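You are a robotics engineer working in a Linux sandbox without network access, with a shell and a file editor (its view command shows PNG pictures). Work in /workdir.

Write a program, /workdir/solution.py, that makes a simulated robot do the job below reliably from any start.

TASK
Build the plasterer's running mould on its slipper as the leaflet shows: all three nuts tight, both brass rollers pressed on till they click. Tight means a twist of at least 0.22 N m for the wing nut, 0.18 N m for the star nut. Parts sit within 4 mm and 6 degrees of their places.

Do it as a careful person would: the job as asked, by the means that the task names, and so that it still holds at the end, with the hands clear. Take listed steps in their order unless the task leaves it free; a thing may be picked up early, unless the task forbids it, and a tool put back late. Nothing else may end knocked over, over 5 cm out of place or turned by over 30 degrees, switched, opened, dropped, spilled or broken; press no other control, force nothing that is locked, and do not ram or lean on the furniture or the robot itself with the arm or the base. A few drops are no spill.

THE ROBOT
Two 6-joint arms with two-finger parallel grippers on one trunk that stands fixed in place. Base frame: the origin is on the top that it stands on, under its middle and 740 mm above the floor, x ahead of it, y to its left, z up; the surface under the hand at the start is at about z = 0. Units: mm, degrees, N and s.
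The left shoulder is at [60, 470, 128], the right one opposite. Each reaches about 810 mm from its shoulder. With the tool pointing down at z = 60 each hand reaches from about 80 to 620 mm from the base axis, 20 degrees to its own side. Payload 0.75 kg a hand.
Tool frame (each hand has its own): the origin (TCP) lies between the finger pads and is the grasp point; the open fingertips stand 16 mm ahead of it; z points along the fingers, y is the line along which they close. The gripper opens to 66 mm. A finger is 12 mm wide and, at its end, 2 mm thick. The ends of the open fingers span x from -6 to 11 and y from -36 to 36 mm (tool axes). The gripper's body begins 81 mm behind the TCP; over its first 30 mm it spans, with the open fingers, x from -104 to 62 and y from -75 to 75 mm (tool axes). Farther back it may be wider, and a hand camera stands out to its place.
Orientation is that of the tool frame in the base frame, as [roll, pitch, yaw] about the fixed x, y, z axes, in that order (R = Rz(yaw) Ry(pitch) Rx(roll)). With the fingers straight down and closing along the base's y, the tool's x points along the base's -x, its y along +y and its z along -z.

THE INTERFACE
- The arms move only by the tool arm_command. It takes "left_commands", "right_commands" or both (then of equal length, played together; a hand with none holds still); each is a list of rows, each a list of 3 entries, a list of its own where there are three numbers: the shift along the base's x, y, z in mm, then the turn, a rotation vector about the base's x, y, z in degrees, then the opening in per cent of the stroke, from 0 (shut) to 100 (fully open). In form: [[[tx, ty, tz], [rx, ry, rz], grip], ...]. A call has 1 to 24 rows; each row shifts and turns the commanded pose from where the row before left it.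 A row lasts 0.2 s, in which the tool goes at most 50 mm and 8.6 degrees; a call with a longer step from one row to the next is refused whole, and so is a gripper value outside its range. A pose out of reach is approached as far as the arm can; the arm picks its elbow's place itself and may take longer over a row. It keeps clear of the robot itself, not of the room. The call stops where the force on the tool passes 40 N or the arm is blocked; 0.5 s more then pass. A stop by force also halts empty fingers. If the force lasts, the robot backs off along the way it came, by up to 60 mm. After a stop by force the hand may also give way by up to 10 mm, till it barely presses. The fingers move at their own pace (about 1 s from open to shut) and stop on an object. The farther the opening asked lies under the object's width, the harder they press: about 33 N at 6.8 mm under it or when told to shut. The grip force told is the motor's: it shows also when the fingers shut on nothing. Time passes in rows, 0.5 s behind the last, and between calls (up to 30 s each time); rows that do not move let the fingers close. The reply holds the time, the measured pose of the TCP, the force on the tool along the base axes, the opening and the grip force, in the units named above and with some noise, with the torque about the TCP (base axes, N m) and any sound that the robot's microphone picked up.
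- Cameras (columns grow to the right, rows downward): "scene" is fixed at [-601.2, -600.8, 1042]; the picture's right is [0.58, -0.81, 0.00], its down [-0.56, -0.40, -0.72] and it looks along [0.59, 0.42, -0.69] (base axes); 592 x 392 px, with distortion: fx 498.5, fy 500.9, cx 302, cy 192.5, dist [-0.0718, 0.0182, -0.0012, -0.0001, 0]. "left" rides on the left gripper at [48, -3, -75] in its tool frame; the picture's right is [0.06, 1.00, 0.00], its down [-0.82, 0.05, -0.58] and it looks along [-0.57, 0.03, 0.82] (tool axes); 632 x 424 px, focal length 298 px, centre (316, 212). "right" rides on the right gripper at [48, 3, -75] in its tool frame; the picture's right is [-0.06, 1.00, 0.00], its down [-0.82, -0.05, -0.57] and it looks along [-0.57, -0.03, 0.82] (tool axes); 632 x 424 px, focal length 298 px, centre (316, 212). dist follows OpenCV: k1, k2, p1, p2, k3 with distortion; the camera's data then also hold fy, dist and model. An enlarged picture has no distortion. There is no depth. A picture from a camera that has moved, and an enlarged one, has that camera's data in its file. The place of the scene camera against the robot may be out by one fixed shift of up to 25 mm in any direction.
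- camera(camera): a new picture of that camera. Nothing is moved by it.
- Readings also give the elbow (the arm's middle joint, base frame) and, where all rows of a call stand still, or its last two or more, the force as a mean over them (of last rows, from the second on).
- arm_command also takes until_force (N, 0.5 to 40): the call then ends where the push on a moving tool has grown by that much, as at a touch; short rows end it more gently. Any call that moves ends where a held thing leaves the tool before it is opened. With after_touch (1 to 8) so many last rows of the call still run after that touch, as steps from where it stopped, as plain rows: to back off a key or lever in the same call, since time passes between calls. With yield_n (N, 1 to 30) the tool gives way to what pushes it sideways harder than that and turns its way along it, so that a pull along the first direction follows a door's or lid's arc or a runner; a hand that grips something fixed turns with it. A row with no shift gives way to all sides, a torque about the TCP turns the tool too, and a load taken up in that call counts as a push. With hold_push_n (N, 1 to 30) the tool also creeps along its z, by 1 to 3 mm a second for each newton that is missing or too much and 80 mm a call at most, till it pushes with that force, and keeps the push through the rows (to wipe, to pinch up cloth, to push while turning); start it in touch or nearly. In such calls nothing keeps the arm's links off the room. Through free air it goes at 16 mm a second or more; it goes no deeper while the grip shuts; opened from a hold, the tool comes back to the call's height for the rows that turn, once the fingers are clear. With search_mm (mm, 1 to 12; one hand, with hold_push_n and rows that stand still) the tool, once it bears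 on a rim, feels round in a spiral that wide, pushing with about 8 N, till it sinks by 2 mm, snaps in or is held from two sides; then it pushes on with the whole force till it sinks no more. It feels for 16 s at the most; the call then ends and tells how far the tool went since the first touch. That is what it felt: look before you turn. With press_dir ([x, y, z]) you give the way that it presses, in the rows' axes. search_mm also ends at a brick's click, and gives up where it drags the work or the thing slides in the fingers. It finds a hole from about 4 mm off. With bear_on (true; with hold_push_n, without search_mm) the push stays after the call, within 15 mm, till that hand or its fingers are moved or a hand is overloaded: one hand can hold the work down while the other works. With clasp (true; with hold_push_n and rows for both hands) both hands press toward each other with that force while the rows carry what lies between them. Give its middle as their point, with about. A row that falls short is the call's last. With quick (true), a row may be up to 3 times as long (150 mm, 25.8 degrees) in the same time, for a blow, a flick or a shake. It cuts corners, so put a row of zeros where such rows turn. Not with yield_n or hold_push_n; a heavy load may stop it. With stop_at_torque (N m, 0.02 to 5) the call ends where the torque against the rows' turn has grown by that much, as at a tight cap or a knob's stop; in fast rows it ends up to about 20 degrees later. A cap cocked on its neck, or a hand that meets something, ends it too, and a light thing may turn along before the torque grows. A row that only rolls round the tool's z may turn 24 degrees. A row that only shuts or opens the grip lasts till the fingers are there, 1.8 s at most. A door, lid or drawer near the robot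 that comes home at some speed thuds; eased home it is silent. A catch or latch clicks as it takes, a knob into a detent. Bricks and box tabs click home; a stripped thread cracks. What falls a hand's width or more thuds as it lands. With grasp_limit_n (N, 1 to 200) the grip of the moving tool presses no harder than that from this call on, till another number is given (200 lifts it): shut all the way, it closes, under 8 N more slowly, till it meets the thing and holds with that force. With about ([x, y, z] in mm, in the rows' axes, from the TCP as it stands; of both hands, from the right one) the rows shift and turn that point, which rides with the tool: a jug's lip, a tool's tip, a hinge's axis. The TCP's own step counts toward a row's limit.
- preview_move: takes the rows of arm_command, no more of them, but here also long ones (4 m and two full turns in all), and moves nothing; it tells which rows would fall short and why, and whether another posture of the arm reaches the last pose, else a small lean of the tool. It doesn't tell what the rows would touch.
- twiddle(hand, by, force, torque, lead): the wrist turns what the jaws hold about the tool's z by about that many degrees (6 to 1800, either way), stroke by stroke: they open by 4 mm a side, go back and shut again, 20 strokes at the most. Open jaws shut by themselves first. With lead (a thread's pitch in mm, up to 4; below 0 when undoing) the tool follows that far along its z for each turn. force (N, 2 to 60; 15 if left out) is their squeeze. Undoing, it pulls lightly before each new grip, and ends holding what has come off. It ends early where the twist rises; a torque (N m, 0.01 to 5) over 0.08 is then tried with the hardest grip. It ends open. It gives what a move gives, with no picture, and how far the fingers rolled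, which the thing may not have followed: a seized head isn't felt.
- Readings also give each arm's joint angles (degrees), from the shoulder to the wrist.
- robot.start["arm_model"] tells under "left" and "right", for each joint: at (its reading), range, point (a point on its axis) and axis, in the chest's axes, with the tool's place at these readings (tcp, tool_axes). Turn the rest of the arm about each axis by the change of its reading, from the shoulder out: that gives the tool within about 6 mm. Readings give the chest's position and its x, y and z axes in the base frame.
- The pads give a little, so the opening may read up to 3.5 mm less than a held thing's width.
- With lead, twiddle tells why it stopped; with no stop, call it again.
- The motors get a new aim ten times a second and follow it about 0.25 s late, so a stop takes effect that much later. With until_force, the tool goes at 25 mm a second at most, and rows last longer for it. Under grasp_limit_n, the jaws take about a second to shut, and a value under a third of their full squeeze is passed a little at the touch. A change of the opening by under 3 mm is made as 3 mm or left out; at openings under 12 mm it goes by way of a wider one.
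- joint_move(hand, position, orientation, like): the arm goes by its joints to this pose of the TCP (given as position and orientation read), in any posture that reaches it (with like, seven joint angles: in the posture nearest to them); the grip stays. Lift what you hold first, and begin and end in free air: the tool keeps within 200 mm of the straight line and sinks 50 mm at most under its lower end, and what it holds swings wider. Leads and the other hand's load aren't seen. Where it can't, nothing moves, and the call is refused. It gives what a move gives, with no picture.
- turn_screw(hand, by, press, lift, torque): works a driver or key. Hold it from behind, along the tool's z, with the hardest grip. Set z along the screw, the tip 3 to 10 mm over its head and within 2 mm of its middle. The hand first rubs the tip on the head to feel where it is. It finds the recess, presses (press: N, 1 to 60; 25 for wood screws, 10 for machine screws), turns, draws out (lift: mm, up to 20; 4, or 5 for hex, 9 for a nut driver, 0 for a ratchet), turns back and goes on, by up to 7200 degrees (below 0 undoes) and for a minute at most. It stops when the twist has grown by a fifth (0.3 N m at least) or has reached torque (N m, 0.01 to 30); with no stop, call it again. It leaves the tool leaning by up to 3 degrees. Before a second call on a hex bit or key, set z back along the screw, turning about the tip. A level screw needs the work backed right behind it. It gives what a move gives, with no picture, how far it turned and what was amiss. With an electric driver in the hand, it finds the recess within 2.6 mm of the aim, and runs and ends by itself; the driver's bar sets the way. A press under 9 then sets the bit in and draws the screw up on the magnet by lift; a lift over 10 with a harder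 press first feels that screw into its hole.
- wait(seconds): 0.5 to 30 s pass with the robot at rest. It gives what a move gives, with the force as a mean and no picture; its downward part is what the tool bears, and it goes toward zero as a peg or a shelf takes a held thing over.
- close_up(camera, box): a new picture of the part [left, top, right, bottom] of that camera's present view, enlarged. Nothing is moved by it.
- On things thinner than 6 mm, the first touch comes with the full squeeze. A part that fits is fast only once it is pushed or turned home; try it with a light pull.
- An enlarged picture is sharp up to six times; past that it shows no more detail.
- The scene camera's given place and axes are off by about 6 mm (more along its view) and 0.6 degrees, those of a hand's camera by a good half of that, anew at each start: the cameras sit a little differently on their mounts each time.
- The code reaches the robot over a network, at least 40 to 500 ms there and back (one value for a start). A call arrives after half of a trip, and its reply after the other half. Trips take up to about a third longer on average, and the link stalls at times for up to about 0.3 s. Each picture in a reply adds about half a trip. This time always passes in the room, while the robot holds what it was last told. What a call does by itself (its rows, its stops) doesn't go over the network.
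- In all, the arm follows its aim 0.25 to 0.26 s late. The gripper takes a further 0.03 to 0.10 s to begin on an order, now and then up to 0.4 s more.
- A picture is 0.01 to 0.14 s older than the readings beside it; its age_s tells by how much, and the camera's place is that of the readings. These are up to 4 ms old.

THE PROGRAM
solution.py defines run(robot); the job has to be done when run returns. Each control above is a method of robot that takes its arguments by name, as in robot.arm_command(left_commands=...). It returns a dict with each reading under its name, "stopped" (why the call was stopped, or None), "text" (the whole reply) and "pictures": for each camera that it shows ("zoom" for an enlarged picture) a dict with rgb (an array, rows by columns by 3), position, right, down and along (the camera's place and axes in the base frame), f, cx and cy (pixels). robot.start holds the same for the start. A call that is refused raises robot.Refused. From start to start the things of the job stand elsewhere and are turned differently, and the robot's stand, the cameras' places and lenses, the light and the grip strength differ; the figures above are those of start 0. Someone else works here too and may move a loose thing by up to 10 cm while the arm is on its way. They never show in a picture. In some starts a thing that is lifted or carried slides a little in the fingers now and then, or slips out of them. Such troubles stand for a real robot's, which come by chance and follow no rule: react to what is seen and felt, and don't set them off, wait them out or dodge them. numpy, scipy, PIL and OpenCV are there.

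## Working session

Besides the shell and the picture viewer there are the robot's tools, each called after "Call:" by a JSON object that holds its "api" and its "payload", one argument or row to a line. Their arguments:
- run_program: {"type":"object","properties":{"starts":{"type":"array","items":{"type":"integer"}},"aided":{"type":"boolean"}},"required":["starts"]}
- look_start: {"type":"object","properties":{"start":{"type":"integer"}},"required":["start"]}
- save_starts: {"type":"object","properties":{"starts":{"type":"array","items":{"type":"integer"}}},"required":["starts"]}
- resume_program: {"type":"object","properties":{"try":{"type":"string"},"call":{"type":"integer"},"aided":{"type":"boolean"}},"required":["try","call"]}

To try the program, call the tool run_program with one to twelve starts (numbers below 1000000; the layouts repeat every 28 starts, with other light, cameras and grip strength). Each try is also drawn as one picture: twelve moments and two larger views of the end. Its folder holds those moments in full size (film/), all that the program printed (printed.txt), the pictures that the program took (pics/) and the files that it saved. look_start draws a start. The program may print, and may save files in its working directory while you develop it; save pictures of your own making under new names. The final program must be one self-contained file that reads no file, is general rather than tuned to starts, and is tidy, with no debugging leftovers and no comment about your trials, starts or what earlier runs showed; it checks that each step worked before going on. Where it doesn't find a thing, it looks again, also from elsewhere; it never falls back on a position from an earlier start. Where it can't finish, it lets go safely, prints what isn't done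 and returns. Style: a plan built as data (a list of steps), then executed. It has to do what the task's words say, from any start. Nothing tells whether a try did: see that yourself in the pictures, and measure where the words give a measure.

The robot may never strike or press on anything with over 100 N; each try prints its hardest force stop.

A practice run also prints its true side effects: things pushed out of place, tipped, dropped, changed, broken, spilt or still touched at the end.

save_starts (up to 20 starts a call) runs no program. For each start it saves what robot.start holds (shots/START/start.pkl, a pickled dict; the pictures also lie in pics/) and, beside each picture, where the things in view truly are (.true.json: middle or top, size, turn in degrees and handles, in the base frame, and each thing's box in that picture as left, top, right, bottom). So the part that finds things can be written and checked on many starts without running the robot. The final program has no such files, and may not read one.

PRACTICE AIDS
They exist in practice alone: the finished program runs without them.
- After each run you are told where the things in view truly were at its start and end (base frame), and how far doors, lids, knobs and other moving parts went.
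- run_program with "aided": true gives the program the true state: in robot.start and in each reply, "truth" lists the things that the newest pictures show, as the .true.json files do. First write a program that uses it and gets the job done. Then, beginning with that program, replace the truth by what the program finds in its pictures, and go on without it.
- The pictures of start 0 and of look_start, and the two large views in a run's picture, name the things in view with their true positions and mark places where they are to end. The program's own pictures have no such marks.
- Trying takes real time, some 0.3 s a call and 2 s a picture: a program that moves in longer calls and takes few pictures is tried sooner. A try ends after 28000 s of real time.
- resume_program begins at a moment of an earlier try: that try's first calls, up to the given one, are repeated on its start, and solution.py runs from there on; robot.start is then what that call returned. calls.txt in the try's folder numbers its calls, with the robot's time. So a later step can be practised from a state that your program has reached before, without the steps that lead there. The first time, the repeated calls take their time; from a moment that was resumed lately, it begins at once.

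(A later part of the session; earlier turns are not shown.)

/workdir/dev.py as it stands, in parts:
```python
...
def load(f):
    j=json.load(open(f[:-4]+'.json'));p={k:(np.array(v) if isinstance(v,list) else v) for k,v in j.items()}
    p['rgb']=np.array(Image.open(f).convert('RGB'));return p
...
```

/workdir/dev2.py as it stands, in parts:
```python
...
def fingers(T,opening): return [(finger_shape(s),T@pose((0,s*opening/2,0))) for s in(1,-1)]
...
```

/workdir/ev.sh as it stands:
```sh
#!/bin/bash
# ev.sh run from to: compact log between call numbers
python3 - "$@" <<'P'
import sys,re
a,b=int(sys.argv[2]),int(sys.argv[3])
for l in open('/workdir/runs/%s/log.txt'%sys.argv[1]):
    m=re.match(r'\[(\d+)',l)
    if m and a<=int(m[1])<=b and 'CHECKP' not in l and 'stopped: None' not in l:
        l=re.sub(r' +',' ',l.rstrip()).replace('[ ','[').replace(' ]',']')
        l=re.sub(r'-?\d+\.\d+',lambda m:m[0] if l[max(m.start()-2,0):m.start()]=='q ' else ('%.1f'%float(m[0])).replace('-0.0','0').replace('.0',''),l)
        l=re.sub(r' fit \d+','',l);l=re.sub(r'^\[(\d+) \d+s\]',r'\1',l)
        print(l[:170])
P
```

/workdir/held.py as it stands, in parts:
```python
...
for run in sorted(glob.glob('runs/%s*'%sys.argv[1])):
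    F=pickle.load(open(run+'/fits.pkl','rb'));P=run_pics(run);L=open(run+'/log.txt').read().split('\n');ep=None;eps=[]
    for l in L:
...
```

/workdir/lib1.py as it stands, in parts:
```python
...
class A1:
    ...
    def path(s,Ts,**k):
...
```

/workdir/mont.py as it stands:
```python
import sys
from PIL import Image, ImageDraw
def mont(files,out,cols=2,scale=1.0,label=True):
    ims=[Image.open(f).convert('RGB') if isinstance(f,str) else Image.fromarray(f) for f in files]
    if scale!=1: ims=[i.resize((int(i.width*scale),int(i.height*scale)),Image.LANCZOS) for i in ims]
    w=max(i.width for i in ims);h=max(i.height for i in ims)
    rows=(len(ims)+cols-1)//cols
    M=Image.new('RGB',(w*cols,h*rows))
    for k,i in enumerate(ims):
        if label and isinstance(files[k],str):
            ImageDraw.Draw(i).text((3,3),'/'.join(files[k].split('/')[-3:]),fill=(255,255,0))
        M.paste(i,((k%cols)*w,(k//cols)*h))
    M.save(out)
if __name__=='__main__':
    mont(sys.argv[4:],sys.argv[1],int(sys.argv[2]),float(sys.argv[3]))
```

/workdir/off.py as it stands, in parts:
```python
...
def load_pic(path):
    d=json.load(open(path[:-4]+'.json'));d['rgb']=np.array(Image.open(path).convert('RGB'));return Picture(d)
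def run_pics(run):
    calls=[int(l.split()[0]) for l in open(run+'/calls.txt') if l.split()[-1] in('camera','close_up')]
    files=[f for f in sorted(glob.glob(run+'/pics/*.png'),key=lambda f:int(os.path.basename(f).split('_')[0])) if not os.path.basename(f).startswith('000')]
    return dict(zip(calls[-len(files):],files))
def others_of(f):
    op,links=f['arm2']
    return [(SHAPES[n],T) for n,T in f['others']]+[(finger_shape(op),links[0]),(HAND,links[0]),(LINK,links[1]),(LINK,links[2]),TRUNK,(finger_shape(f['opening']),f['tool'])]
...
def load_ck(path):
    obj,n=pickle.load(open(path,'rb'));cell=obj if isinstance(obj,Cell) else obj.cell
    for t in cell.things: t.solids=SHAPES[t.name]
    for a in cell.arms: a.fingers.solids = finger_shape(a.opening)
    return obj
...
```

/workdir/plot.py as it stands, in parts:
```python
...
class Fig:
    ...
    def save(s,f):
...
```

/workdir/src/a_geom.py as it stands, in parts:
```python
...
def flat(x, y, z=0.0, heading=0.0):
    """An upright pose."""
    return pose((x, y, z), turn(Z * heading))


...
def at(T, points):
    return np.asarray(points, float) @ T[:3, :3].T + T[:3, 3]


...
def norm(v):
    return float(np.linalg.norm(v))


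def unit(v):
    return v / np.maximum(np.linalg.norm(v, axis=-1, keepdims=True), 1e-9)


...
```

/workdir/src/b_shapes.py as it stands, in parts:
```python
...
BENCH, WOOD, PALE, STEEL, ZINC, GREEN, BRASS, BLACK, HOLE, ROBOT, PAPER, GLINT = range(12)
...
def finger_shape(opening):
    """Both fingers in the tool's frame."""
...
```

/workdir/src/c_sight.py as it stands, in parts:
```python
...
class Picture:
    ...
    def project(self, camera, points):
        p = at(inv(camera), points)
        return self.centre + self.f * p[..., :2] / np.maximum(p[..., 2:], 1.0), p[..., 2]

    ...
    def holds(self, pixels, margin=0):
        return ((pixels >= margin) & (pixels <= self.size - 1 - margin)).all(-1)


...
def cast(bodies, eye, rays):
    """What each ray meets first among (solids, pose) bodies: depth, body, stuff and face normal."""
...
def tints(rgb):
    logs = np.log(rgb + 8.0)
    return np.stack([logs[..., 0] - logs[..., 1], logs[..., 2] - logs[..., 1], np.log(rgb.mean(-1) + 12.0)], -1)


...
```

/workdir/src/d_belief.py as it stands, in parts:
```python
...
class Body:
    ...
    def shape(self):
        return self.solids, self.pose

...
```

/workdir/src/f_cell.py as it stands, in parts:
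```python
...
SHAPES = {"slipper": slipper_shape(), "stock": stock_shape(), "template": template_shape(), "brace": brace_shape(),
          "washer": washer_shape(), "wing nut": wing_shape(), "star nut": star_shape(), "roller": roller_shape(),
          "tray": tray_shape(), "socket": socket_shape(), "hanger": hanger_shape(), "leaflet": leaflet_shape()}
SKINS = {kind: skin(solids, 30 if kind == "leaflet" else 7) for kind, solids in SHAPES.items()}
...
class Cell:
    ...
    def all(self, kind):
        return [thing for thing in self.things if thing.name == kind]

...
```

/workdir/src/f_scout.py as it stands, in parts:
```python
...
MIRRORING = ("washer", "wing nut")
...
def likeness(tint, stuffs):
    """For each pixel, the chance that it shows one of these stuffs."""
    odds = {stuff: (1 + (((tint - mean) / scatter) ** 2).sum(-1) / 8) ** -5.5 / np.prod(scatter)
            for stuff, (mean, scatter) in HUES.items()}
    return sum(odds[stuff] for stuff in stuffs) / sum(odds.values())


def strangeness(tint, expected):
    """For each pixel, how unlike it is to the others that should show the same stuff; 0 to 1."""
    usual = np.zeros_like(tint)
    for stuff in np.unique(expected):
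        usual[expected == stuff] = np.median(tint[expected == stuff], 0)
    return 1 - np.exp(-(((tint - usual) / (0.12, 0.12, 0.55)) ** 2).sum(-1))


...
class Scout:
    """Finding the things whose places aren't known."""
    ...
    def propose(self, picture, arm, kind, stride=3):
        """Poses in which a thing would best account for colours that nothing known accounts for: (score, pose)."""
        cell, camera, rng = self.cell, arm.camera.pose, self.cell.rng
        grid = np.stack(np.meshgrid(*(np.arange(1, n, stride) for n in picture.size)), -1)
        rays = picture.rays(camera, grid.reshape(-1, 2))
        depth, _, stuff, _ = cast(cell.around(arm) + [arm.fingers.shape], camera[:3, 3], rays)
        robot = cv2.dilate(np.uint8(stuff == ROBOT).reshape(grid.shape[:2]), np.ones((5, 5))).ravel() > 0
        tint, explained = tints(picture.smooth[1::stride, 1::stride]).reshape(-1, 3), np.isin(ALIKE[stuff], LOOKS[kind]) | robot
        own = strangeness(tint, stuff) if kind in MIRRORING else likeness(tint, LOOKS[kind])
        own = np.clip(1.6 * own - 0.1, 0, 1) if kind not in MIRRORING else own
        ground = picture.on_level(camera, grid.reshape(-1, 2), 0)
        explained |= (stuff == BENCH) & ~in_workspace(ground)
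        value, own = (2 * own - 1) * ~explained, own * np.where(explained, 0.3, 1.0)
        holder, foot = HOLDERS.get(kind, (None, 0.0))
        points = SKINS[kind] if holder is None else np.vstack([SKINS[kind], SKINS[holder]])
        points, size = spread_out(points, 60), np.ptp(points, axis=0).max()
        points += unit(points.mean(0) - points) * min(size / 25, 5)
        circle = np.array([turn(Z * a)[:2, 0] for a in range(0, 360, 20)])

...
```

```bash
cd /workdir && cat t27.py t28.py t33.py t34.py; ls runs | tail -15; cat resume.txt
```

```text
exec(open('off.py').read())
J=load_ck('runs/031_start62/ck_0218.pkl');c=J.cell;J.memo={}
for t in c.things: print(t.name,t.known,step_of(t.pose))
arm=c.right;w=J.loose('washer')[0]
for parent,spot in J.rests(w,c.left)[:1]+J.rests(w,c.right)[-2:]:
    poses=[spot@flat(0,0,0,a) for a in ALL_ROUND]
    ms=J.moves(arm,w,w.pose,poses)
    print(spot[:3,3],len(ms))
    for m in ms[:12]:
        T=w.pose@m.grip.pose;q=arm.joints(T);print('  %.1f'%m.cost,'open %.0f'%m.opening,'spare %.1f'%arm.spare(q,m.opening),q,T[:3,2],T[:3,0])
exec(open('off.py').read())
J=load_ck('runs/031_start57/ck_0890.pkl');c=J.cell;J.memo={}
for t in c.things: print(t.name,t.known,step_of(t.pose))
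arm=c.left;w=J.loose('roller')[0]
print(arm.errors,c.right.errors)
rows=[]
for g in GRIPS['roller']:
    T=w.pose@g.pose;q=arm.joints(T);rows.append((joint_room(q),joint_room(arm.joints(moved(T,Z*30))),arm.spare(q,36),J.crowding(arm,T,span('roller',g)+4,w,0.) if joint_room(q)>0 else 99,q,T[:3,2]))
rows.sort(key=lambda r:-min(r[0],r[1]))
for r in rows[:25]: print('%.1f %.1f %.0f %.1f'%r[:4],*r[4:])
exec(open('off.py').read())
from scipy.optimize import differential_evolution
Ts,op=pickle.load(open('bound.pkl','rb'));S=np.array([60,-470,0.]);sh=np.array([60,-470,128.])
def feat(T,o):
    # in the frame that turns with the place of the tool
    u=unit((T[:3,3]-S)*(1,1,0));B=np.c_[u,np.cross(Z,u),Z].T;y=B@T[:3,1];side=np.sign(y[0]+.3*y[1]);z=B@T[:3,2]
    return np.r_[z*2,y*side,T[2,3]/60,o/80,side*.2],norm((T[:3,3]-S)[:2])
F,y=map(np.array,zip(*[feat(T,o) for T,o in zip(Ts,op)]));l=.7
Ki=np.linalg.inv(np.exp(-((F[:,None]-F)**2).sum(-1)/2/l**2)*400+np.eye(len(F))*.5);al=Ki@(y-y.mean());print((al/np.diag(Ki)).std())
def margin(T,o):
    f,r=feat(T,o);k=np.exp(-((F-f)**2).sum(-1)/2/l**2)*400
    return r-(k@al+y.mean())-max(np.sqrt(max(400-k@Ki@k,0))-2,0)
if __name__=='__main__':
  for run in sorted(glob.glob('runs/031*')):
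    cks=sorted(glob.glob(run+'/ck*'));J=load_ck(cks[5]);c=J.cell;arm=c.right;W=at(c.one('tray').pose,(-28,-40,20.5));out=[]
    def parts(p):
        hd,lean,roll,px,pz=p;axes=downward(hd,lean)@turn(X*roll);T=pose(W-axes@np.array([px,0,pz]),axes);q=arm.joints(T)
        return margin(forward(sh,q)[0],27+abs(roll)/15),joint_room(q),at(T,HAND_SKIN)[:,2].min(),q
    def cost(p):
        m,j,h,q=parts(p);return -m+5*max(1-j,0)+max(17-h,0)
    for mr in (.1,10,20,30):
        r=differential_evolution(cost,[(0,360),(-70,70),(-mr,mr),(1,5.3),(9,13)],maxiter=25,popsize=10,seed=1,polish=False);out.append('%5.1f(%3d %3d %3d)'%(-r.fun,*r.x[:3]))
    print(run[-2:],*out,arm.errors[:6].round(1),flush=True)
src=open('t33.py').read();exec(src[:src.index("if __name__")])
WN=[((77,-338),-109),((58,-325),-28-90),((72,-341),None),((65,-330),None),((62,-334),None)]
r=np.random.default_rng(0)
runs=sorted(glob.glob('runs/031*'))[int(sys.argv[1])::2]
for run in runs:
    cks=sorted(glob.glob(run+'/ck*'));J=load_ck(cks[5]);c=J.cell;arm=c.right;tray=c.one('tray').pose
    for t in c.things:
        if t.name in MIRRORING: t.placed=False
    w=c.one('washer');w.put(None,tray@flat(-28,-40,18),np.zeros(6));n=c.one('wing nut');n.put(None,tray@flat(20,-28,8,-25),np.zeros(6))
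    S_=[]
    for k in range(30000):
        hd,lean,roll=r.uniform((0,-66,-32),(360,66,32));px,pz=r.uniform((1,9),(5.3,13));axes=downward(hd,lean)@turn(X*roll)
        if axes[0,2]>-.3: continue
        T=pose(at(w.pose,Z*2.5)-axes@np.array([px,0,pz]),axes);q=arm.joints(T)
        if joint_room(q)>.7 and at(T,HAND_SKIN)[:,2].min()>14:
            o=span('washer',Grip(0,inv(w.pose)@T,None,21.5))+4;m=margin(forward(sh,q)[0],o)
            if m>-2: S_.append((m,roll,T,o,q,lean,hd,arm.spare(q,o)))
    S_.sort(key=lambda s:-s[0]);line=run[-2:]+' n=%d'%len(S_)
    for present in (True,False):
        n.placed=present;J.memo={};obs=J.obstacles(w,8.);line+=' |'
        for mr in (3,10,20,32):
            ok=[]
            for s in S_:
                if abs(s[1])<mr and len(ok)<1:
                    f,re=c.room(arm,[arm.joints(moved(s[2],Z*z)) for z in (0,6,15)],obs,s[3],within=16,floor=-16)
                    if f>.7 and re>4 and overhang(s[2],s[3],8)<.6: ok.append(s)
            line+=' %4.1f(%d,%d,%d s%d)'%(ok[0][0],ok[0][6],ok[0][5],ok[0][1],ok[0][7]) if ok else '  ---'
    print(line,flush=True)
030_start59
030_start60
030_start61
030_start66
030_start67
030_start69
031_start56
031_start57
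031_start58
031_start59
031_start60
031_start61
031_start62
031_start63
032_start0cat: resume.txt: No such file or directory
```

```bash
cd /workdir && for r in 56 57 58 59 60 61 62 63; do echo == $r; grep -E "TROUBLE|LOST|stopped: [^N]" runs/031_start$r/log.txt | grep -v stop_at_torque | cut -c1-170 | uniq -f2 -c | head -20; done
```

```text
== 56
      1 [132 294s] TROUBLE the brace isn't where it was
      1 [132 294s] LOST brace [ 155.44 -270.22    0.02   -0.01    0.01   23.23]
      1 [888 1386s] TROUBLE the roller isn't where it was
      1 [888 1386s] LOST roller [  38.12  147.26    0.03   -0.      0.   -124.66]
      1 [986 1559s] TROUBLE the roller can't be found
== 57
      6 [890 1220s] TROUBLE the right hand can't get at the roller
== 58
== 59
      1 [100 188s] TROUBLE the brace doesn't go on
      1 [298 470s] arm_command {} stopped: stopped in row 3 (right hand): the force on the tool passed its limit at 43 N (the readings are from after the stop); the commanded pos
      1 [984 1527s] TROUBLE there is too little room at the roller
== 60
      1 [119 249s] TROUBLE the slipper isn't in the middle
      2 [214 356s] TROUBLE the stock doesn't go on
      1 [415 583s] TROUBLE the washer isn't where it was
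      1 [415 583s] LOST washer [  20.12 -340.45   14.36   -1.37   34.26   -0.98]
      3 [553 761s] TROUBLE the wing nut doesn't go on
== 61
      1 [690 953s] arm_command {} stopped: stopped in row 3 (left hand): the arm was blocked (upper arm on something outside); the commanded pose is now the measured one the left
      1 [690 953s] TROUBLE the left arm was held up on its way
== 62
      6 [261 437s] TROUBLE the left hand can't get at the washer
== 63
```

```bash
cd /workdir && grep -n "LOST roller" runs/031_start56/log.txt; awk '/LOST roller/{f=1} f' runs/031_start56/log.txt | grep -E "spot|FOUND" | sed -E 's/ +/ /g' | cut -c1-110 | awk '{ if ($0 ~ /q 0\.[5-9]|q 1|FOUND/) print }' | head -50
```

```text
1209:[888 1386s] LOST roller [  38.12  147.26    0.03   -0.      0.   -124.66]
[916 1432s] spot roller score 0.11 [ -11.61 121.55 0. -0. -0. -124.77] q 1.00 n 24 [ 0.58 -3.55 -2.12 0. -0. 0
[975 1541s] spot roller score 0.47 [498.87 471.59 0. 0. 0. 119.85] q 0.56 n 27 [ -6.52 -13.76 1.22 0. -0.01 1.
[1020 1624s] spot roller score 0.20 [-13.8 121.78 0. 0. 0. -25.24] q 0.83 n 46 [-1.31 -3.74 -3.61 -0. -0. 0.46
[1020 1624s] spot roller score 0.16 [-13.79 121.76 0. -0. -0. -90.61] q 0.83 n 46 [ 2.52 -2.45 -3.22 0. -0. 0.
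[1020 1624s] FOUND roller [-13.79 121.75 -0. -0. -0. -86.9 ]
```

```bash
cd /workdir && awk '/LOST roller/{f=1} f' runs/031_start56/log.txt | grep -E "spot|FOUND" | sed -E 's/ +/ /g' | cut -c1-100 | awk '/\[ ?-[0-9.]+ 1[0-9][0-9]\./' | head -30; ./ev.sh 031_start56 884 888; python3 - <<'P'
exec(open('/workdir/off.py').read())
p=run_pics('runs/031_start56')
print([ (k,os.path.basename(v)) for k,v in p.items() if 880<k<930 or 1015<k<1022])
P
```

```text
[916 1432s] spot roller score 0.11 [ -11.61 121.55 0. -0. -0. -124.77] q 1.00 n 24 [ 0.58 -3.55 -2.1
[916 1432s] spot roller score 0.06 [ -1.19 118.66 0. 0. 0. 55.91] q 0.45 n 22 [ 7.97 -0.79 0.97 -0. 
[1003 1595s] spot roller score 0.08 [ -17.36 123.2 0. -0. -0. -127.63] None None
[1020 1624s] spot roller score 0.20 [-13.8 121.78 0. 0. 0. -25.24] q 0.83 n 46 [-1.31 -3.74 -3.61 -0
[1020 1624s] spot roller score 0.16 [-13.79 121.76 0. -0. -0. -90.61] q 0.83 n 46 [ 2.52 -2.45 -3.22
[1020 1624s] FOUND roller [-13.79 121.75 -0. -0. -0. -86.9 ]
887 left roller q 0.00 n 150 step [0 0 0. 0. -0. 0.] sd [0.8 0.8 2.4 0.2 0.2 3.3]
887 left roller q 0.00 n 150 step [0.9 1.2 0 -0. 0. 0] sd [3.1 3.1 2.4 0.4 0.4 5.2]
888 left roller q 0.00 n 240 step [-0. 0 -0. 0. -0. 0] sd [0.8 0.8 2.4 0.2 0.2 3.3]
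888 left roller q 0.00 n 240 step [1.5 0.3 0.1 -0. 0. 0.] sd [3.1 3.1 2.4 0.4 0.4 5.2]
888 TROUBLE the roller isn't where it was
888 LOST roller [38.1 147.3 0 -0. 0. -124.7]
[(882, '939_left.png'), (883, '940_zoom.png'), (887, '944_left.png'), (888, '945_zoom.png'), (895, '952_left.png'), (898, '955_left.png'), (901, '958_left.png'), (904, '961_left.png'), (907, '964_left.png'), (910, '967_left.png'), (913, '970_left.png'), (916, '974_left.png'), (919, '977_left.png'), (922, '980_left.png'), (923, '981_zoom.png'), (926, '984_left.png'), (927, '985_zoom.png'), (928, '986_zoom.png'), (1017, '1077_left.png'), (1020, '1080_left.png')]
```

```bash
cd /workdir && P=runs/031_start56/pics; python3 mont.py m.png 3 0.8 $P/944_left.png $P/952_left.png $P/955_left.png $P/958_left.png $P/961_left.png $P/964_left.png $P/967_left.png $P/974_left.png $P/1080_left.png
```

```text
(no output)
```

View /workdir/m.png

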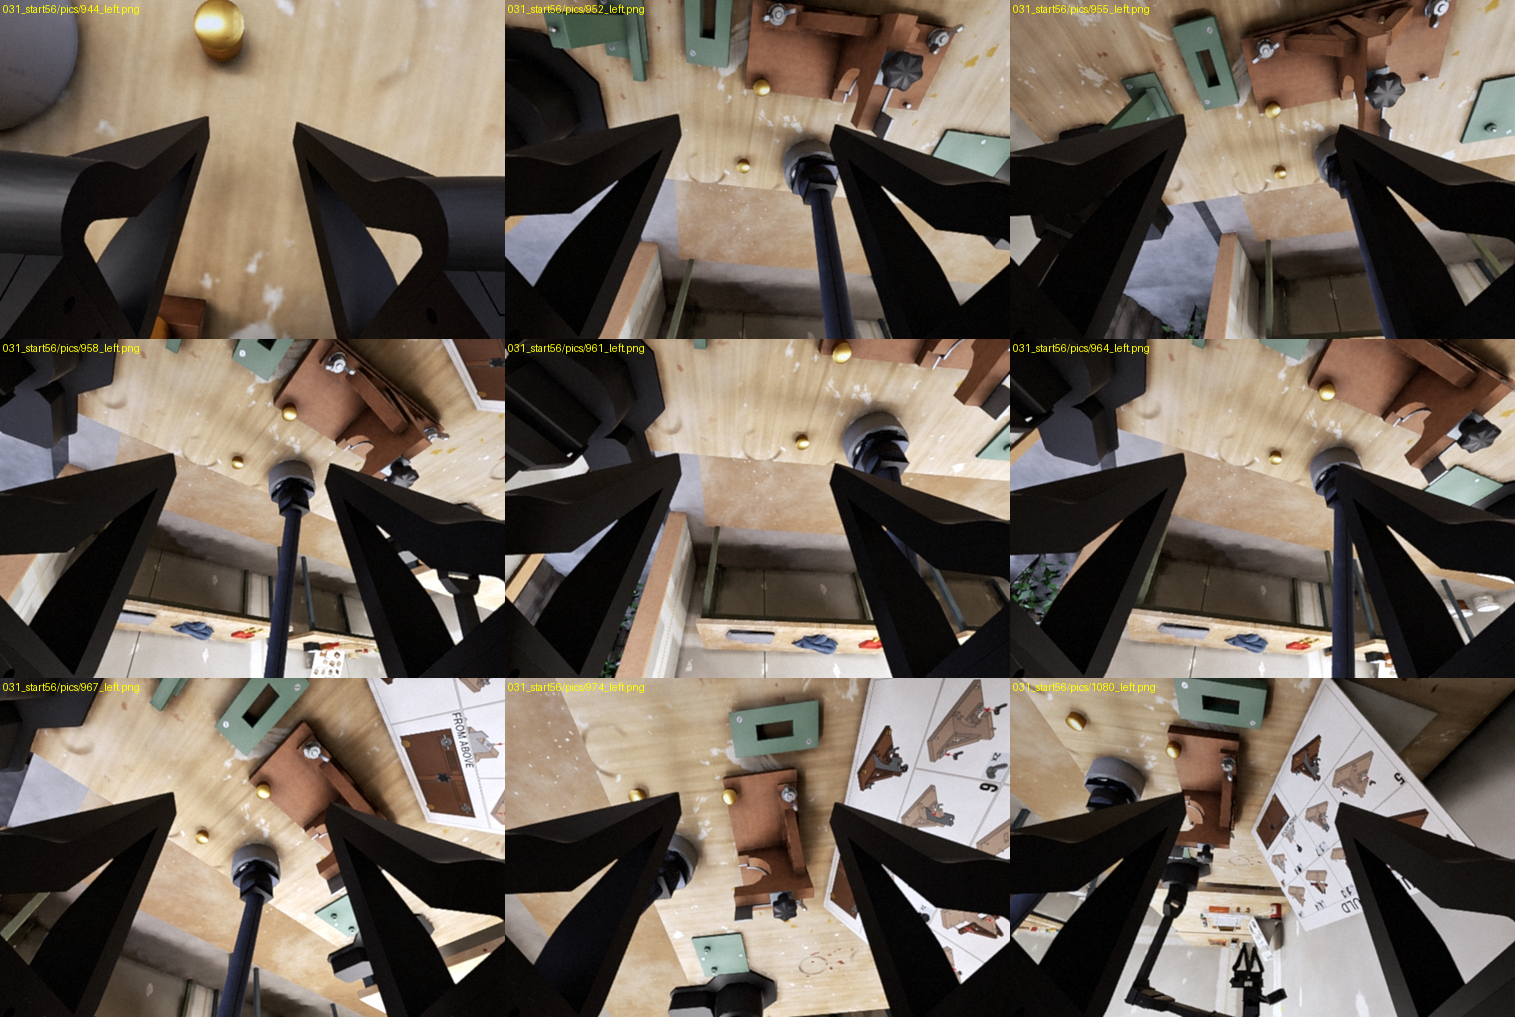

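```bash
cd /workdir && cat > t35.py <<'P'
exec(open('off.py').read())
P='runs/031_start56/pics/'
ims=[]
for n,(u,v) in (('952',(238,166)),('958',(238,124)),('961',(296,103)),('967',(202,159)),('1080',(66,42))):
    p=load_pic(P+n+'_left.png');u,v=int(u/.8),int(v/.8)
    t=tints(p.smooth);L=likeness(t,(BRASS,))
    c=p.rgb[v-24:v+24,u-24:u+24];l=(L[v-24:v+24,u-24:u+24]*255).astype(np.uint8)
    ims.append(np.vstack([c,np.dstack([l]*3)]))
    print(n,'bench',np.median(t[v-24:v-16,u-24:u+24].reshape(-1,3),0),'roller',[t[v+a,u+b].round(2) for a,b in ((0,0),(-4,0),(4,0),(0,5))])
Image.fromarray(cv2.resize(np.hstack(ims),None,fx=5,fy=5,interpolation=cv2.INTER_NEAREST)).save('m.png')
P
python3 t35.py; ./ev.sh 031_start56 120 150 | cut -c1-130 | head -50
```

```text
952 bench [ 0.1  -0.18  5.21] roller [array([ 0.09, -0.37,  5.24], dtype=float32), array([ 0.34, -0.8 ,  4.42], dtype=float32), array([ 0.06, -0.31,  5.32], dtype=float32), array([ 0.02, -0.18,  5.4 ], dtype=float32)]
958 bench [ 0.1  -0.17  5.28] roller [array([ 0.02, -0.12,  5.5 ], dtype=float32), array([ 0.45, -1.01,  4.22], dtype=float32), array([ 0.06, -0.26,  5.38], dtype=float32), array([ 0.09, -0.25,  5.23], dtype=float32)]
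961 bench [ 0.1  -0.17  5.3 ] roller [array([ 0.12, -0.43,  5.2 ], dtype=float32), array([ 0.46, -1.12,  4.16], dtype=float32), array([ 0.02, -0.2 ,  5.51], dtype=float32), array([ 0.05, -0.24,  5.42], dtype=float32)]
967 bench [ 0.09 -0.17  5.37] roller [array([ 0.07, -0.29,  5.42], dtype=float32), array([ 0.36, -0.87,  4.46], dtype=float32), array([ 0.  , -0.1 ,  5.55], dtype=float32), array([ 0.23, -0.62,  4.86], dtype=float32)]
1080 bench [ 0.09 -0.17  5.19] roller [array([ 0.24, -0.58,  4.73], dtype=float32), array([ 0.43, -0.95,  4.23], dtype=float32), array([ 0.01, -0.06,  5.45], dtype=float32), array([ 0.51, -1.19,  4.09], dtype=float32)]
120 aligned [0.3 0.3 20.6 0 -0.1 0.1]
121 lower [-0.4 -0.6 15 -0.1 0.1 0.]
122 lower [1 -0.4 12.6 0 -0.1 0.1]
123 lower [0.6 -0.1 6.1 0 -0.1 0.1]
124 lower [-0.4 -0.6 0.6 0 0.1 0.1]
127 left slipper q 0.95 n 236 step [0.2 0 0 0 0 0] sd [0.8 0.8 0.7 0.1 0.1 0.3]
127 left stock q 0.95 n 88 step [-0.1 -0.1 -0.4 0.1 -0.2 0.2] sd [0.5 0.5 1.7 0.5 0.5 1.5]
127 seated stock [-0.1 -0.1 -0.3 0.1 -0.1 0.2]
127 STEP 4 fit brace right real 655
127 move brace cost 2.5 [0. 24.9 64.8 -123.7 123.7 7.6] 29.8
132 right tray q 0.77 n 194 step [-0.2 0.6 0.1 0 0 -0.1] sd [1.1 1.1 1.2 0.2 0.2 0.2]
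132 right brace q 0.00 n 173 step [0. -0. 0. -0. 0. 0.] sd [0.3 0.5 1. 0.2 0.2 0.2]
132 right brace q 0.00 n 172 step [0.2 -0.1 -0. 0. 0. -0.1] sd [3 3 1 0.3 0.3 4.]
132 TROUBLE the brace isn't where it was
132 LOST brace [155.4 -270.2 0 0 0 23.2]
138 right slipper q 0.96 n 164 step [-0.8 -0.5 0.8 0 0 -0.1] sd [1.9 1.7 1.4 0.2 0.2 0.3]
138 right tray q 0.96 n 171 step [0.8 -0.8 -2 0 -0.1 0.1] sd [0.9 0.8 1.4 0.2 0.2 0.2]
138 right leaflet q 1.00 n 113 step [0.2 0.2 0.4 -0.1 -0.1 0.1] sd [0.6 0.6 1 0.1 0.1 0.1]
138 right stock q 0.91 n 65 step [-0.3 0.3 -0.4 0 0 0.1] sd [0.5 0.6 1.2 0.2 0.2 0.5]
138 right washer q 1.00 n 15 step [0 0.5 -0.3 0 0 -0.6] sd [2.2 3. 7 0.1 0.1 2.9]
138 right wing nut q 0.72 n 40 step [-0.5 -0.1 0.7 0 -0.1 0] sd [0.9 0.4 3.9 0.1 0.1 0.2]
138 right wing nut q 0.83 n 30 step [0.1 -0.5 1.2 0. 0 -0.1] sd [0.2 1.7 3.9 0.1 0.1 0.3]
138 spot brace score 1 [383.5 -304.1 0. 0. 0. -43.3] q 0.94 n 154 [0.7 0.2 -1.1 0 0 0]
138 spot brace score 0.9 [450.4 -281.5 0. 0. 0. 70.6] q 0.23 n 113 [-1.7 -2.9 0.1 0. 0 -3.2]
138 spot brace score 0.8 [422.6 -289.6 0. 0. 0. 82.4] q 0.23 n 110 [7.3 -16.1 0 0 -0. -2.7]
138 spot brace score 0.6 [448 -264.8 0. 0. 0. 107.6] q 0.12 n 97 [-9.5 3.5 -0.2 0. -0. -16.9]
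138 spot brace score 0.6 [429.1 -306.6 0. 0. 0. 31.1] q 0.24 n 117 [1. 2.9 -0.2 0. -0. 4.3]
138 FOUND brace [383.6 -304 -0. -0. -0. -43.3]
138 move brace cost 2.5 [0. 23.5 65 -119.8 119.8 14.7] 29.8
142 right brace q 0.89 n 182 step [-0.3 -0.7 -0.3 0 0 -0.1] sd [1.2 1.3 1.1 0.2 0.2 0.5]
145 right brace q 0.91 n 182 step [-0.1 0 -0.1 0 0 0] sd [0.4 0.7 0.8 0.2 0.1 0.2]
149 off [0.1 -0.6 0.4 -0.1 0.1 0.2] False
```

View /workdir/m.png

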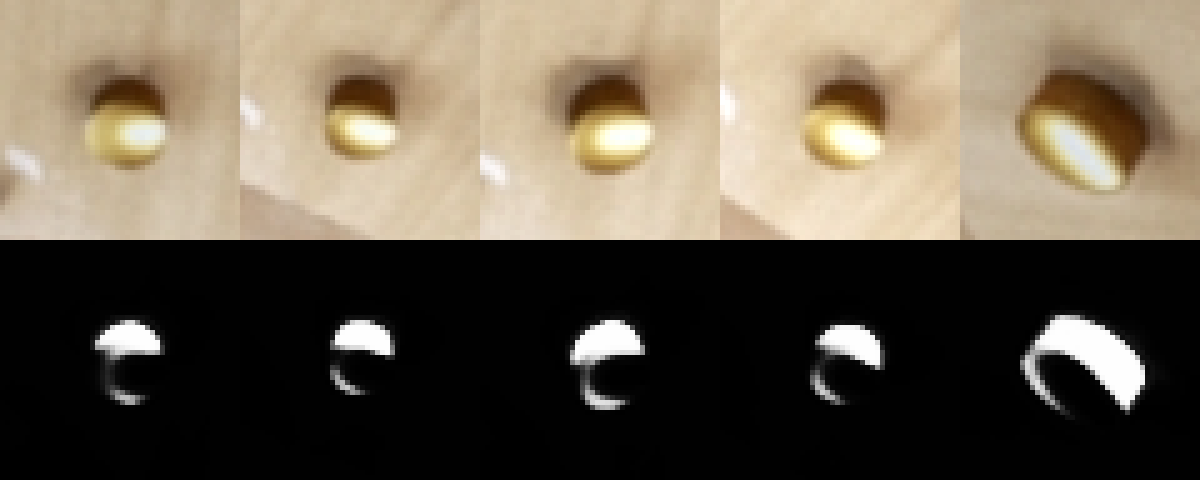

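```bash
cd /workdir && grep -E "FOUND|LOST|shift|STEP [0-5] " runs/031_start56/log.txt | sed -E 's/ +/ /g' | cut -c1-120 | head -32; grep -E "brace" runs/031_start56/log.txt | sed -E 's/ +/ /g' | awk -F'[][ ]' '$2<60' | cut -c1-130 | head -30
```

```text
[0 0s] STEP 0 survey things left real 1
[6 12s] FOUND tray [ 45.58 -318.02 0. 0. 0. 2.67]
[9 30s] FOUND slipper [157.14 -5.41 -0. 0.01 0. 5.36]
[9 30s] FOUND stock [230.6 187.18 22.1 -0.08 0.13 -0.11]
[9 30s] FOUND brace [ 158.06 -275.7 -0. -0. -0. 22.8 ]
[9 30s] FOUND wing nut [ 74.2 -255.89 8. -0. -0. -148.85]
[10 30s] FOUND brace [ 156.48 -276.4 -0. -0.01 -0.02 22.3 ]
[10 30s] FOUND washer [ 18.93 -279.54 13.93 31.06 6.82 -0.45]
[11 30s] FOUND roller [ 87.55 193.89 0. -0. 0. 3.46]
[15 75s] FOUND leaflet [432.59 13.53 -0.01 0. 0. -9.42]
[22 104s] FOUND template [178.82 313.46 13.92 -0.14 0.31 -0.03]
[24 104s] FOUND star nut [ 33.15 325.52 -0. 0. 0.01 -179.45]
[41 153s] FOUND wing nut [ 81.48 -339.84 8. 0. 0. 160.24]
[42 153s] FOUND roller [ 38.16 146.87 -0. -0. 0. -124.66]
[48 168s] FOUND washer [ 15.25 -342.06 17.97 0. 0. 0.47]
[48 168s] STEP 1 centre slipper left real 437
[68 199s] STEP 2 hand_over brace left real 497
[68 199s] shift right brace [192.09 71.01 22. ] cost 3.2280766428473386 [ -0. 21.15 64.81 123.66 123.66 -7.56] 29.8
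[98 240s] STEP 3 fit stock left real 573
[127 282s] STEP 4 fit brace right real 655
[132 294s] LOST brace [ 155.44 -270.22 0.02 -0.01 0.01 23.23]
[138 304s] FOUND brace [ 383.62 -304.03 -0. -0. -0. -43.32]
[169 346s] STEP 5 fit brace left real 768
[241 441s] shift right washer [241.65 -5.35 146.51] cost 5.1778326638711265 [ 7.32 6.14 12.83 47.02 -129.18 19. ] 30.556
[469 773s] shift right wing nut [242.5 -2.64 146.52] cost 3.1300504105081632 [ -1.14 -6.45 17.2 -126.92 -106.5 -22.38] 2
[883 1376s] shift left roller [234.95 -4.17 146.68] cost 3.8227374857501815 [ -5.29 6.31 18.13 146.16 -68.15 41.91] 37.2
[888 1386s] LOST roller [ 38.12 147.26 0.03 -0. 0. -124.66]
[1020 1624s] FOUND roller [-13.79 121.75 -0. -0. -0. -86.9 ]
[1020 1624s] shift left roller [235.49 -4.21 145.74] cost 5.869197701480743 [ -1.1 6.24 19.97 86.33 102.89 -42.11] 37.0
[6 12s] spot brace score 0.97 [172.17 -14.88 0. 0. 0. -0.37] q 0.17 n 148 [15.84 5.17 -9.52 -1.03 0.64 -7.11]
[6 12s] spot brace score 0.96 [178.21 -42.45 0. 0. 0. -15.31] q 0.18 n 156 [11.39 16.56 0.01 0.03 0.12 6.15]
[6 12s] spot brace score 0.96 [169.41 -92.15 0. 0. 0. -11. ] q 0.18 n 157 [30.54 14.13 -1.63 -0.2 0.2 2.03]
[6 12s] spot brace score 0.93 [144.92 -26.08 0. 0. 0. -1.59] q 0.05 n 83 [-17.95 -9.59 -0.82 -0.12 -0. 4.59]
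[6 12s] spot brace score 0.93 [161.54 66.22 0. 0. 0. 166.56] q 0.11 n 119 [-10.35 7.09 0.4 -0.04 -0.01 28.55]
[6 12s] spot brace score 0.90 [175.99 -16.82 0. 0. 0. 176.99] q 0.39 n 136 [-0.59 -1.7 -1.32 0.05 -0.2 12.43]
[9 30s] spot brace score 0.95 [339.53 -82.32 0. 0. 0. 170.44] q 0.49 n 144 [ 0.04 0.96 0.06 -0.01 -0.01 0.02]
[9 30s] spot brace score 0.80 [350.43 -35.05 0. 0. 0. 169.41] q 0.13 n 83 [ 4.32 -1.1 0.37 0.02 0.08 -6.39]
[9 30s] spot brace score 0.78 [ 158.37 -276.19 0. 0. 0. 22.67] q 0.90 n 125 [-0.03 0.04 -0.04 -0.1 -0.08 -0.03]
[9 30s] spot brace score 0.78 [339.68 -91.46 0. 0. 0. -9.19] q 0.14 n 178 [-7.76 6. 0.15 -0.02 -0.05 5.54]
[9 30s] spot brace score 0.77 [ 128.84 -243.01 0. -0. -0. -118.39] q 0.19 n 125 [ 6.31 12.57 -0.14 -0.06 0.01 4.64]
[9 30s] spot brace score 0.61 [ 143.53 -278.95 0. 0. 0. -21.38] q 0.24 n 124 [ 0.57 -0.66 -0.14 0.01 0. 17.22]
[9 30s] FOUND brace [ 158.06 -275.7 -0. -0. -0. 22.8 ]
[9 30s] spot brace score 0.95 [338.38 -82.43 0. 0. 0. 170.6 ] q 0.48 n 144 [ 0.01 0.05 0.06 -0. -0.01 0.01]
[9 30s] spot brace score 0.85 [349.48 -47.28 0. 0. 0. 168.58] q 0.12 n 84 [ 7.41 -10.04 0.1 0.01 0.04 -4.62]
[9 30s] spot brace score 0.81 [338.12 -84. 0. 0. 0. -9.35] q 0.15 n 169 [-4.57 -1.46 -0.24 0. -0.01 4.29]
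[9 30s] spot brace score 0.64 [ 330.45 -122.08 0. 0. 0. -13.98] q 0.13 n 178 [-5.01 -8.54 0.22 -0.01 -0.05 4.95]
[9 30s] spot brace score 0.58 [356.02 -17.16 0. 0. 0. 157.3 ] q 0.08 n 70 [-11.81 4.09 0.1 -0. -0.01 14.13]
[9 30s] spot brace score 0.52 [345.98 -47.14 0. 0. 0. -14.38] q 0.16 n 102 [ 9.4 17.95 0.17 -0. -0.01 5.48]
[10 30s] fit 10 right brace q 0.80 n 146 step [ 0.15 -0.34 0.54 -0.15 -0.15 0.02] sd [0.61 0.42 1.63 0.16 0.14 0.39]
[10 30s] spot brace score 0.11 [ 161.98 -306.71 0. 0. 0. -5. ] q 0.15 n 83 [-7.52 -1.74 0.09 -0. -0. 7.36]
[10 30s] spot brace score 0.11 [ 156.95 -276.46 0. 0. 0. 22.2 ] q 0.79 n 146 [-0.12 -0.14 0.15 -0.09 -0.1 -0.01]
[10 30s] spot brace score 0.08 [ 140.95 -246.09 0. -0. -0. -120.52] q 0.13 n 150 [ 7.53 -9.98 -0.19 -0. 0.02 6.3 ]
[10 30s] spot brace score 0.07 [ 154.43 -303.73 0. 0. 0. -41.76] q 0.13 n 137 [-17. -9.71 0.19 0.01 -0.02 -0.79]
[10 30s] FOUND brace [ 156.48 -276.4 -0. -0.01 -0.02 22.3 ]
[12 30s] fit 12 right brace q 0.85 n 145 step [-0.03 -0.09 -0.1 -0.06 -0.07 -0.02] sd [0.51 0.27 1.51 0.11 0.11 0.21]
[12 30s] fit 12 right brace q 0.85 n 145 step [ 0.01 -0.04 -0.08 -0.05 -0.06 -0.02] sd [0.52 0.29 1.5 0.11 0.1 0.24]
[28 122s] fit 28 left brace q 0.90 n 52 step [-0.26 -0.25 -0.15 -0.01 -0.01 0.04] sd [1.24 1.55 1.49 0.14 0.14 0.17]
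[28 122s] fit 28 left brace q 0.96 n 23 step [ 0. -0.29 -0.1 0.01 0.02 0.01] sd [1.22 1.55 1.46 0.12 0.13 0.18]
[29 122s] fit 29 left brace q 0.98 n 73 step [-0.41 -0.45 -0.18 -0.02 0.01 -0.03] sd [1.2 1.54 1.44 0.1 0.11 0.16]
```

```bash
cd /workdir && cat > t36.py <<'P'
# roller proposals on saved pictures: t36.py variant runs...
exec(open('off.py').read())
import copy
var=sys.argv[1]
src=open('src/f_scout.py').read()
old="        own = np.clip(1.6 * own - 0.1, 0, 1) if kind not in MIRRORING else own\n"
if var!='0':
    assert old in src
    src=src.replace(old,old+{'1':"        if kind=='roller': own=np.clip(own+0.55*strangeness(tint,stuff),0,1)\n",
      '2':"        if kind=='roller':\n            g=cv2.dilate(own.reshape(grid.shape[:2]).astype(np.float32),np.ones((5,5))).ravel();own=np.maximum(own,g*np.clip(1.5*strangeness(tint,stuff),0,1))\n",
      '3':"        if kind=='roller':\n            k=2*int(12*picture.f/max(np.median(depth[np.isfinite(depth)&~robot]),150)/stride)+3;g=cv2.dilate(own.reshape(grid.shape[:2]).astype(np.float32),np.ones((k,k))).ravel();own=np.maximum(own,g*np.clip(1.5*strangeness(tint,stuff),0,1))\n"}[var])
ns=dict(globals());exec(src,ns);Scout.propose=ns['Scout'].propose
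res=[]
for run in sys.argv[2:]:
    run='runs/031_start'+run;pics=run_pics(run);fits=pickle.load(open(run+'/fits.pkl','rb'));cks=sorted(glob.glob(run+'/ck*'))
    J=load_ck(cks[0]);c=J.cell;n0=int(cks[0][-8:-4]);R=[t.pose for t in c.all('roller')]
    last={f['pic']:f for f in fits if f['pic']<=n0 or run.endswith('56') and 890<f['pic']<925}
    out=[]
    for n,f in last.items():
        if n>100: R=[flat(-13.8,121.8)]
        p=load_pic(pics[n]);arm=getattr(c,f['side'])
        arm.camera.parent=arm.fingers.parent=None;arm.camera.local=f['cam'];arm.fingers.local=f['tool'];arm.fingers.solids=finger_shape(f['opening'])
        others=[(SHAPES[f['kind']],f['T'])]*(f['kind']!='roller')+others_of(dict(f,others=[o for o in f['others'] if o[0]!='roller' or o[1][2,3]>10]))
        c.around=lambda a:others
        for t in c.things: t.placed=t.name=='tray'
        vis=[]
        for T in R:
            pts=at(T,SKINS['roller']);px,d=p.project(f['cam'],pts);eye=f['cam'][:3,3]
            if p.holds(px).all() and (d>20).all() and (cast(others,eye,unit(pts-eye))[0]>np.linalg.norm(pts-eye,axis=1)).mean()>.9: vis.append(T)
        if not vis: continue
        best=J.scout.propose(p,arm,'roller')
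        wrong=max([s for s,U in best if min(norm(U[:3,3]-T[:3,3]) for T in R)>25],default=0)
        for T in vis:
            s,e=max([(s,norm(U[:3,3]-T[:3,3])) for s,U in best if norm(U[:3,3]-T[:3,3])<25],default=(0,0))
            out.append('%.1f/%.1f(%d)'%(s,wrong,e));res.append((s,wrong))
    print(run[-2:],*out,flush=True)
res=np.array(res);print(var,'n',len(res),'>.3',(res[:,0]>.3).mean(),'>wrong',(res[:,0]>res[:,1]).mean())
P
(python3 t36.py 0 56 57 58 59 60 61 62 63; python3 t36.py 1 56 57 58 59 60 61 62 63) > o0.txt 2>&1 & (python3 t36.py 2 56 57 58 59 60 61 62 63;python3 t36.py 3 56 57 58 59 60 61 62 63) > o1.txt 2>&1; wait; cat o0.txt o1.txt
```

```text
Traceback (most recent call last):
  File "/workdir/t36.py", line 21, in <module>
    p=load_pic(pics[n]);arm=getattr(c,f['side'])
               ~~~~^^^
KeyError: 0
Traceback (most recent call last):
  File "/workdir/t36.py", line 21, in <module>
    p=load_pic(pics[n]);arm=getattr(c,f['side'])
               ~~~~^^^
KeyError: 0
Traceback (most recent call last):
  File "/workdir/t36.py", line 21, in <module>
    p=load_pic(pics[n]);arm=getattr(c,f['side'])
               ~~~~^^^
KeyError: 0
Traceback (most recent call last):
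  File "/workdir/t36.py", line 21, in <module>
    p=load_pic(pics[n]);arm=getattr(c,f['side'])
               ~~~~^^^
KeyError: 0
```

```bash
cd /workdir && sed -i "s/if f\['pic'\]<=n0 or/if 0<f['pic']<=n0 or/" t36.py; (python3 t36.py 0 56 57 58 59 60 61 62 63; python3 t36.py 1 56 57 58 59 60 61 62 63) > o0.txt 2>&1 & (python3 t36.py 2 56 57 58 59 60 61 62 63;python3 t36.py 3 56 57 58 59 60 61 62 63) > o1.txt 2>&1; wait; cat o0.txt o1.txt
```

```text
56 0.2/0.1(24) 0.0/0.1(0) 0.0/0.0(0) 0.0/0.0(0) 0.0/0.0(0) 0.2/0.0(1) 0.0/0.0(0) 0.5/0.0(1) 0.5/0.0(0) 0.3/0.0(4) 0.2/0.0(2) 0.0/0.0(0) 0.0/0.0(0) 0.0/0.0(0) 0.0/0.0(0) 0.0/0.0(0) 0.0/0.0(0) 0.0/0.0(0) 0.0/0.0(0)
57 0.6/0.1(8) 0.7/0.1(9) 0.1/0.3(4) 0.5/0.3(6) 0.5/0.0(1) 0.6/0.0(1) 0.5/0.1(1)
58 0.9/0.0(3) 0.7/0.5(5) 0.7/0.5(9) 0.0/0.6(0) 0.6/0.6(5) 0.8/0.2(0)
59 0.4/0.0(17) 0.0/0.0(0) 1.0/0.0(14) 1.0/0.0(15) 0.3/0.0(2) 0.6/0.0(4) 0.5/0.0(2) 0.7/0.0(3)
60 0.6/0.0(13) 0.6/0.0(7) 0.6/0.2(4) 0.6/0.2(2) 0.8/0.2(0) 0.6/0.2(0) 0.6/0.0(1) 0.6/0.0(0) 0.7/0.1(0) 0.6/0.1(1) 0.6/0.0(1) 0.5/0.0(2) 0.8/0.0(0) 0.5/0.5(2) 0.4/0.0(1) 0.4/0.0(2) 0.4/0.7(0) 0.6/0.7(2) 0.8/0.0(2) 0.8/0.0(0) 0.5/0.0(2) 0.3/0.0(1) 0.7/0.0(2) 0.6/0.0(0) 0.6/0.0(1) 0.9/0.0(0)
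61 0.8/0.1(4) 0.9/0.1(7) 1.0/0.0(7) 0.5/0.6(1) 0.7/0.2(1)
62 0.6/0.3(6) 0.5/0.3(5) 0.0/0.0(0)
63 0.6/0.2(21) 0.7/0.2(24) 0.9/0.0(20) 0.4/0.0(1) 0.3/0.0(1) 0.7/0.0(1) 0.5/0.0(1) 0.5/0.0(3) 0.7/0.0(0) 0.7/0.0(0) 0.4/0.0(1) 0.7/0.1(0) 0.8/0.1(2)
0 n 87 >.3 0.7586206896551724 >wrong 0.7586206896551724
56 0.2/0.1(24) 0.2/0.1(21) 0.3/0.0(3) 0.3/0.0(0) 0.1/0.0(4) 0.2/0.0(0) 0.3/0.0(2) 0.5/0.0(1) 0.6/0.0(1) 0.4/0.1(3) 0.3/0.1(2) 0.3/0.0(0) 0.2/0.0(6) 0.2/0.0(1) 0.3/0.0(4) 0.2/0.0(4) 0.3/0.0(3) 0.0/0.0(0) 0.3/0.0(3)
57 0.6/0.3(8) 0.4/0.3(8) 0.5/0.3(6) 0.4/0.3(3) 0.7/0.1(2) 0.6/0.1(4) 0.6/0.2(4)
58 0.7/0.0(2) 0.4/0.3(5) 0.5/0.3(8) 0.0/0.4(0) 0.6/0.4(2) 0.8/0.4(1)
59 0.5/0.0(17) 0.0/0.0(0) 0.9/0.0(14) 0.9/0.0(15) 0.5/0.0(3) 0.5/0.0(3) 0.6/0.2(0) 0.5/0.2(3)
60 0.4/0.1(13) 0.5/0.1(9) 0.6/0.3(3) 0.6/0.3(2) 0.6/0.2(0) 0.5/0.2(1) 0.5/0.1(1) 0.5/0.1(1) 0.7/0.0(0) 0.6/0.0(4) 0.6/0.3(2) 0.5/0.3(1) 0.7/0.0(0) 0.6/0.3(2) 0.5/0.2(2) 0.5/0.2(1) 0.4/0.4(0) 0.5/0.4(1) 0.7/0.1(2) 0.6/0.1(0) 0.6/0.1(4) 0.5/0.1(1) 0.6/0.2(2) 0.5/0.0(1) 0.5/0.0(2) 0.8/0.0(0)
61 0.5/0.1(4) 0.6/0.1(5) 0.9/0.0(6) 0.6/0.4(0) 0.7/0.2(2)
62 0.3/0.3(7) 0.4/0.3(6) 0.3/0.2(5)
63 0.4/0.3(21) 0.5/0.3(24) 0.8/0.0(22) 0.5/0.3(1) 0.4/0.3(1) 0.7/0.0(5) 0.5/0.2(2) 0.6/0.2(2) 0.6/0.0(0) 0.7/0.0(2) 0.5/0.3(2) 0.6/0.3(0) 0.7/0.3(3)
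1 n 87 >.3 0.8045977011494253 >wrong 0.9540229885057471
56 0.4/0.9(17) 0.6/0.9(24) 0.5/0.3(6) 0.7/0.3(4) 0.6/0.2(4) 0.6/0.4(10) 0.8/0.4(7) 0.9/0.0(2) 1.0/0.0(3) 0.5/0.4(18) 0.5/0.4(13) 0.6/0.2(2) 0.7/0.3(3) 0.6/0.1(8) 0.7/0.0(7) 0.6/0.2(8) 0.7/0.3(3) 0.6/0.6(5) 0.7/0.5(8)
57 0.4/0.6(20) 0.4/0.6(10) 0.6/0.6(1) 0.4/0.6(12) 0.8/0.3(1) 0.6/0.3(5) 0.8/0.3(5)
58 0.8/0.0(7) 0.5/0.8(24) 0.0/0.8(0) 0.6/0.6(5) 0.5/0.6(6) 0.9/0.6(5)
59 0.5/0.7(5) 0.0/0.7(0) 1.0/0.0(13) 1.0/0.0(13) 0.6/0.1(6) 0.6/0.1(5) 0.6/0.3(5) 0.5/0.3(3)
60 0.4/0.9(5) 0.5/0.9(5) 0.5/0.5(9) 0.4/0.5(3) 0.7/0.5(7) 0.5/0.5(10) 0.5/0.3(13) 0.4/0.3(12) 0.8/0.4(9) 0.6/0.4(4) 0.6/0.4(11) 0.5/0.4(11) 0.9/0.1(1) 0.5/0.7(6) 0.5/0.5(12) 0.5/0.5(9) 0.5/0.5(9) 0.6/0.5(14) 0.5/0.5(18) 0.5/0.5(18) 0.4/0.4(12) 0.5/0.4(7) 0.5/0.4(10) 0.5/0.3(10) 0.5/0.3(8) 0.9/0.0(1)
61 0.4/0.7(18) 0.3/0.7(18) 1.0/0.0(8) 0.7/0.5(0) 0.7/0.5(3)
62 0.4/0.7(17) 0.4/0.7(15) 0.5/0.5(13)
63 0.4/0.6(11) 0.5/0.6(22) 0.9/0.6(23) 0.5/0.5(9) 0.5/0.5(2) 1.0/0.0(1) 0.5/0.6(4) 0.8/0.6(6) 0.8/0.0(0) 1.0/0.0(2) 0.6/0.4(10) 0.4/0.4(11) 0.5/0.4(4)
2 n 87 >.3 0.9770114942528736 >wrong 0.6896551724137931
56 0.3/0.6(24) 0.0/0.6(0) 0.4/0.6(5) 0.4/0.6(0) 0.4/0.3(13) 0.5/0.4(16) 0.5/0.4(17) 0.6/0.0(14) 0.6/0.0(5) 0.4/0.5(1) 0.4/0.5(22) 0.5/0.4(2) 0.5/0.5(4) 0.5/0.3(4) 0.6/0.1(2) 0.5/0.2(2) 0.7/0.5(3) 0.6/0.5(2) 0.7/0.6(5)
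57 0.0/0.9(0) 0.0/0.9(0) 0.6/0.4(4) 0.3/0.4(21) 0.7/0.5(1) 0.6/0.5(2) 0.8/0.4(4)
58 0.6/0.4(2) 0.0/0.6(0) 0.0/0.6(0) 0.3/0.7(9) 0.6/0.7(1) 0.8/0.6(2)
59 0.3/0.5(18) 0.0/0.5(0) 0.8/0.1(10) 0.7/0.0(11) 0.5/0.3(4) 0.5/0.3(6) 0.5/0.6(0) 0.4/0.6(5)
60 0.0/0.8(0) 0.0/0.8(0) 0.4/0.5(3) 0.4/0.5(4) 0.5/0.4(2) 0.4/0.4(11) 0.5/0.5(16) 0.3/0.5(12) 0.6/0.5(8) 0.5/0.5(5) 0.5/0.5(18) 0.4/0.5(13) 0.6/0.4(2) 0.4/0.5(15) 0.5/0.5(3) 0.4/0.5(4) 0.3/0.4(5) 0.4/0.4(18) 0.4/0.4(7) 0.4/0.4(5) 0.4/0.4(3) 0.5/0.4(6) 0.5/0.5(3) 0.3/0.5(12) 0.4/0.5(19) 0.7/0.2(3)
61 0.3/0.5(20) 0.0/0.5(0) 0.8/0.2(7) 0.7/0.5(1) 0.6/0.6(1)
62 0.0/0.7(0) 0.0/0.7(0) 0.4/0.5(1)
63 0.3/0.7(17) 0.0/0.7(0) 0.6/0.4(22) 0.4/0.6(9) 0.5/0.6(3) 0.8/0.0(6) 0.4/0.6(16) 0.7/0.6(5) 0.4/0.4(4) 0.8/0.4(6) 0.5/0.5(1) 0.4/0.4(6) 0.5/0.4(4)
3 n 87 >.3 0.8160919540229885 >wrong 0.47126436781609193
```

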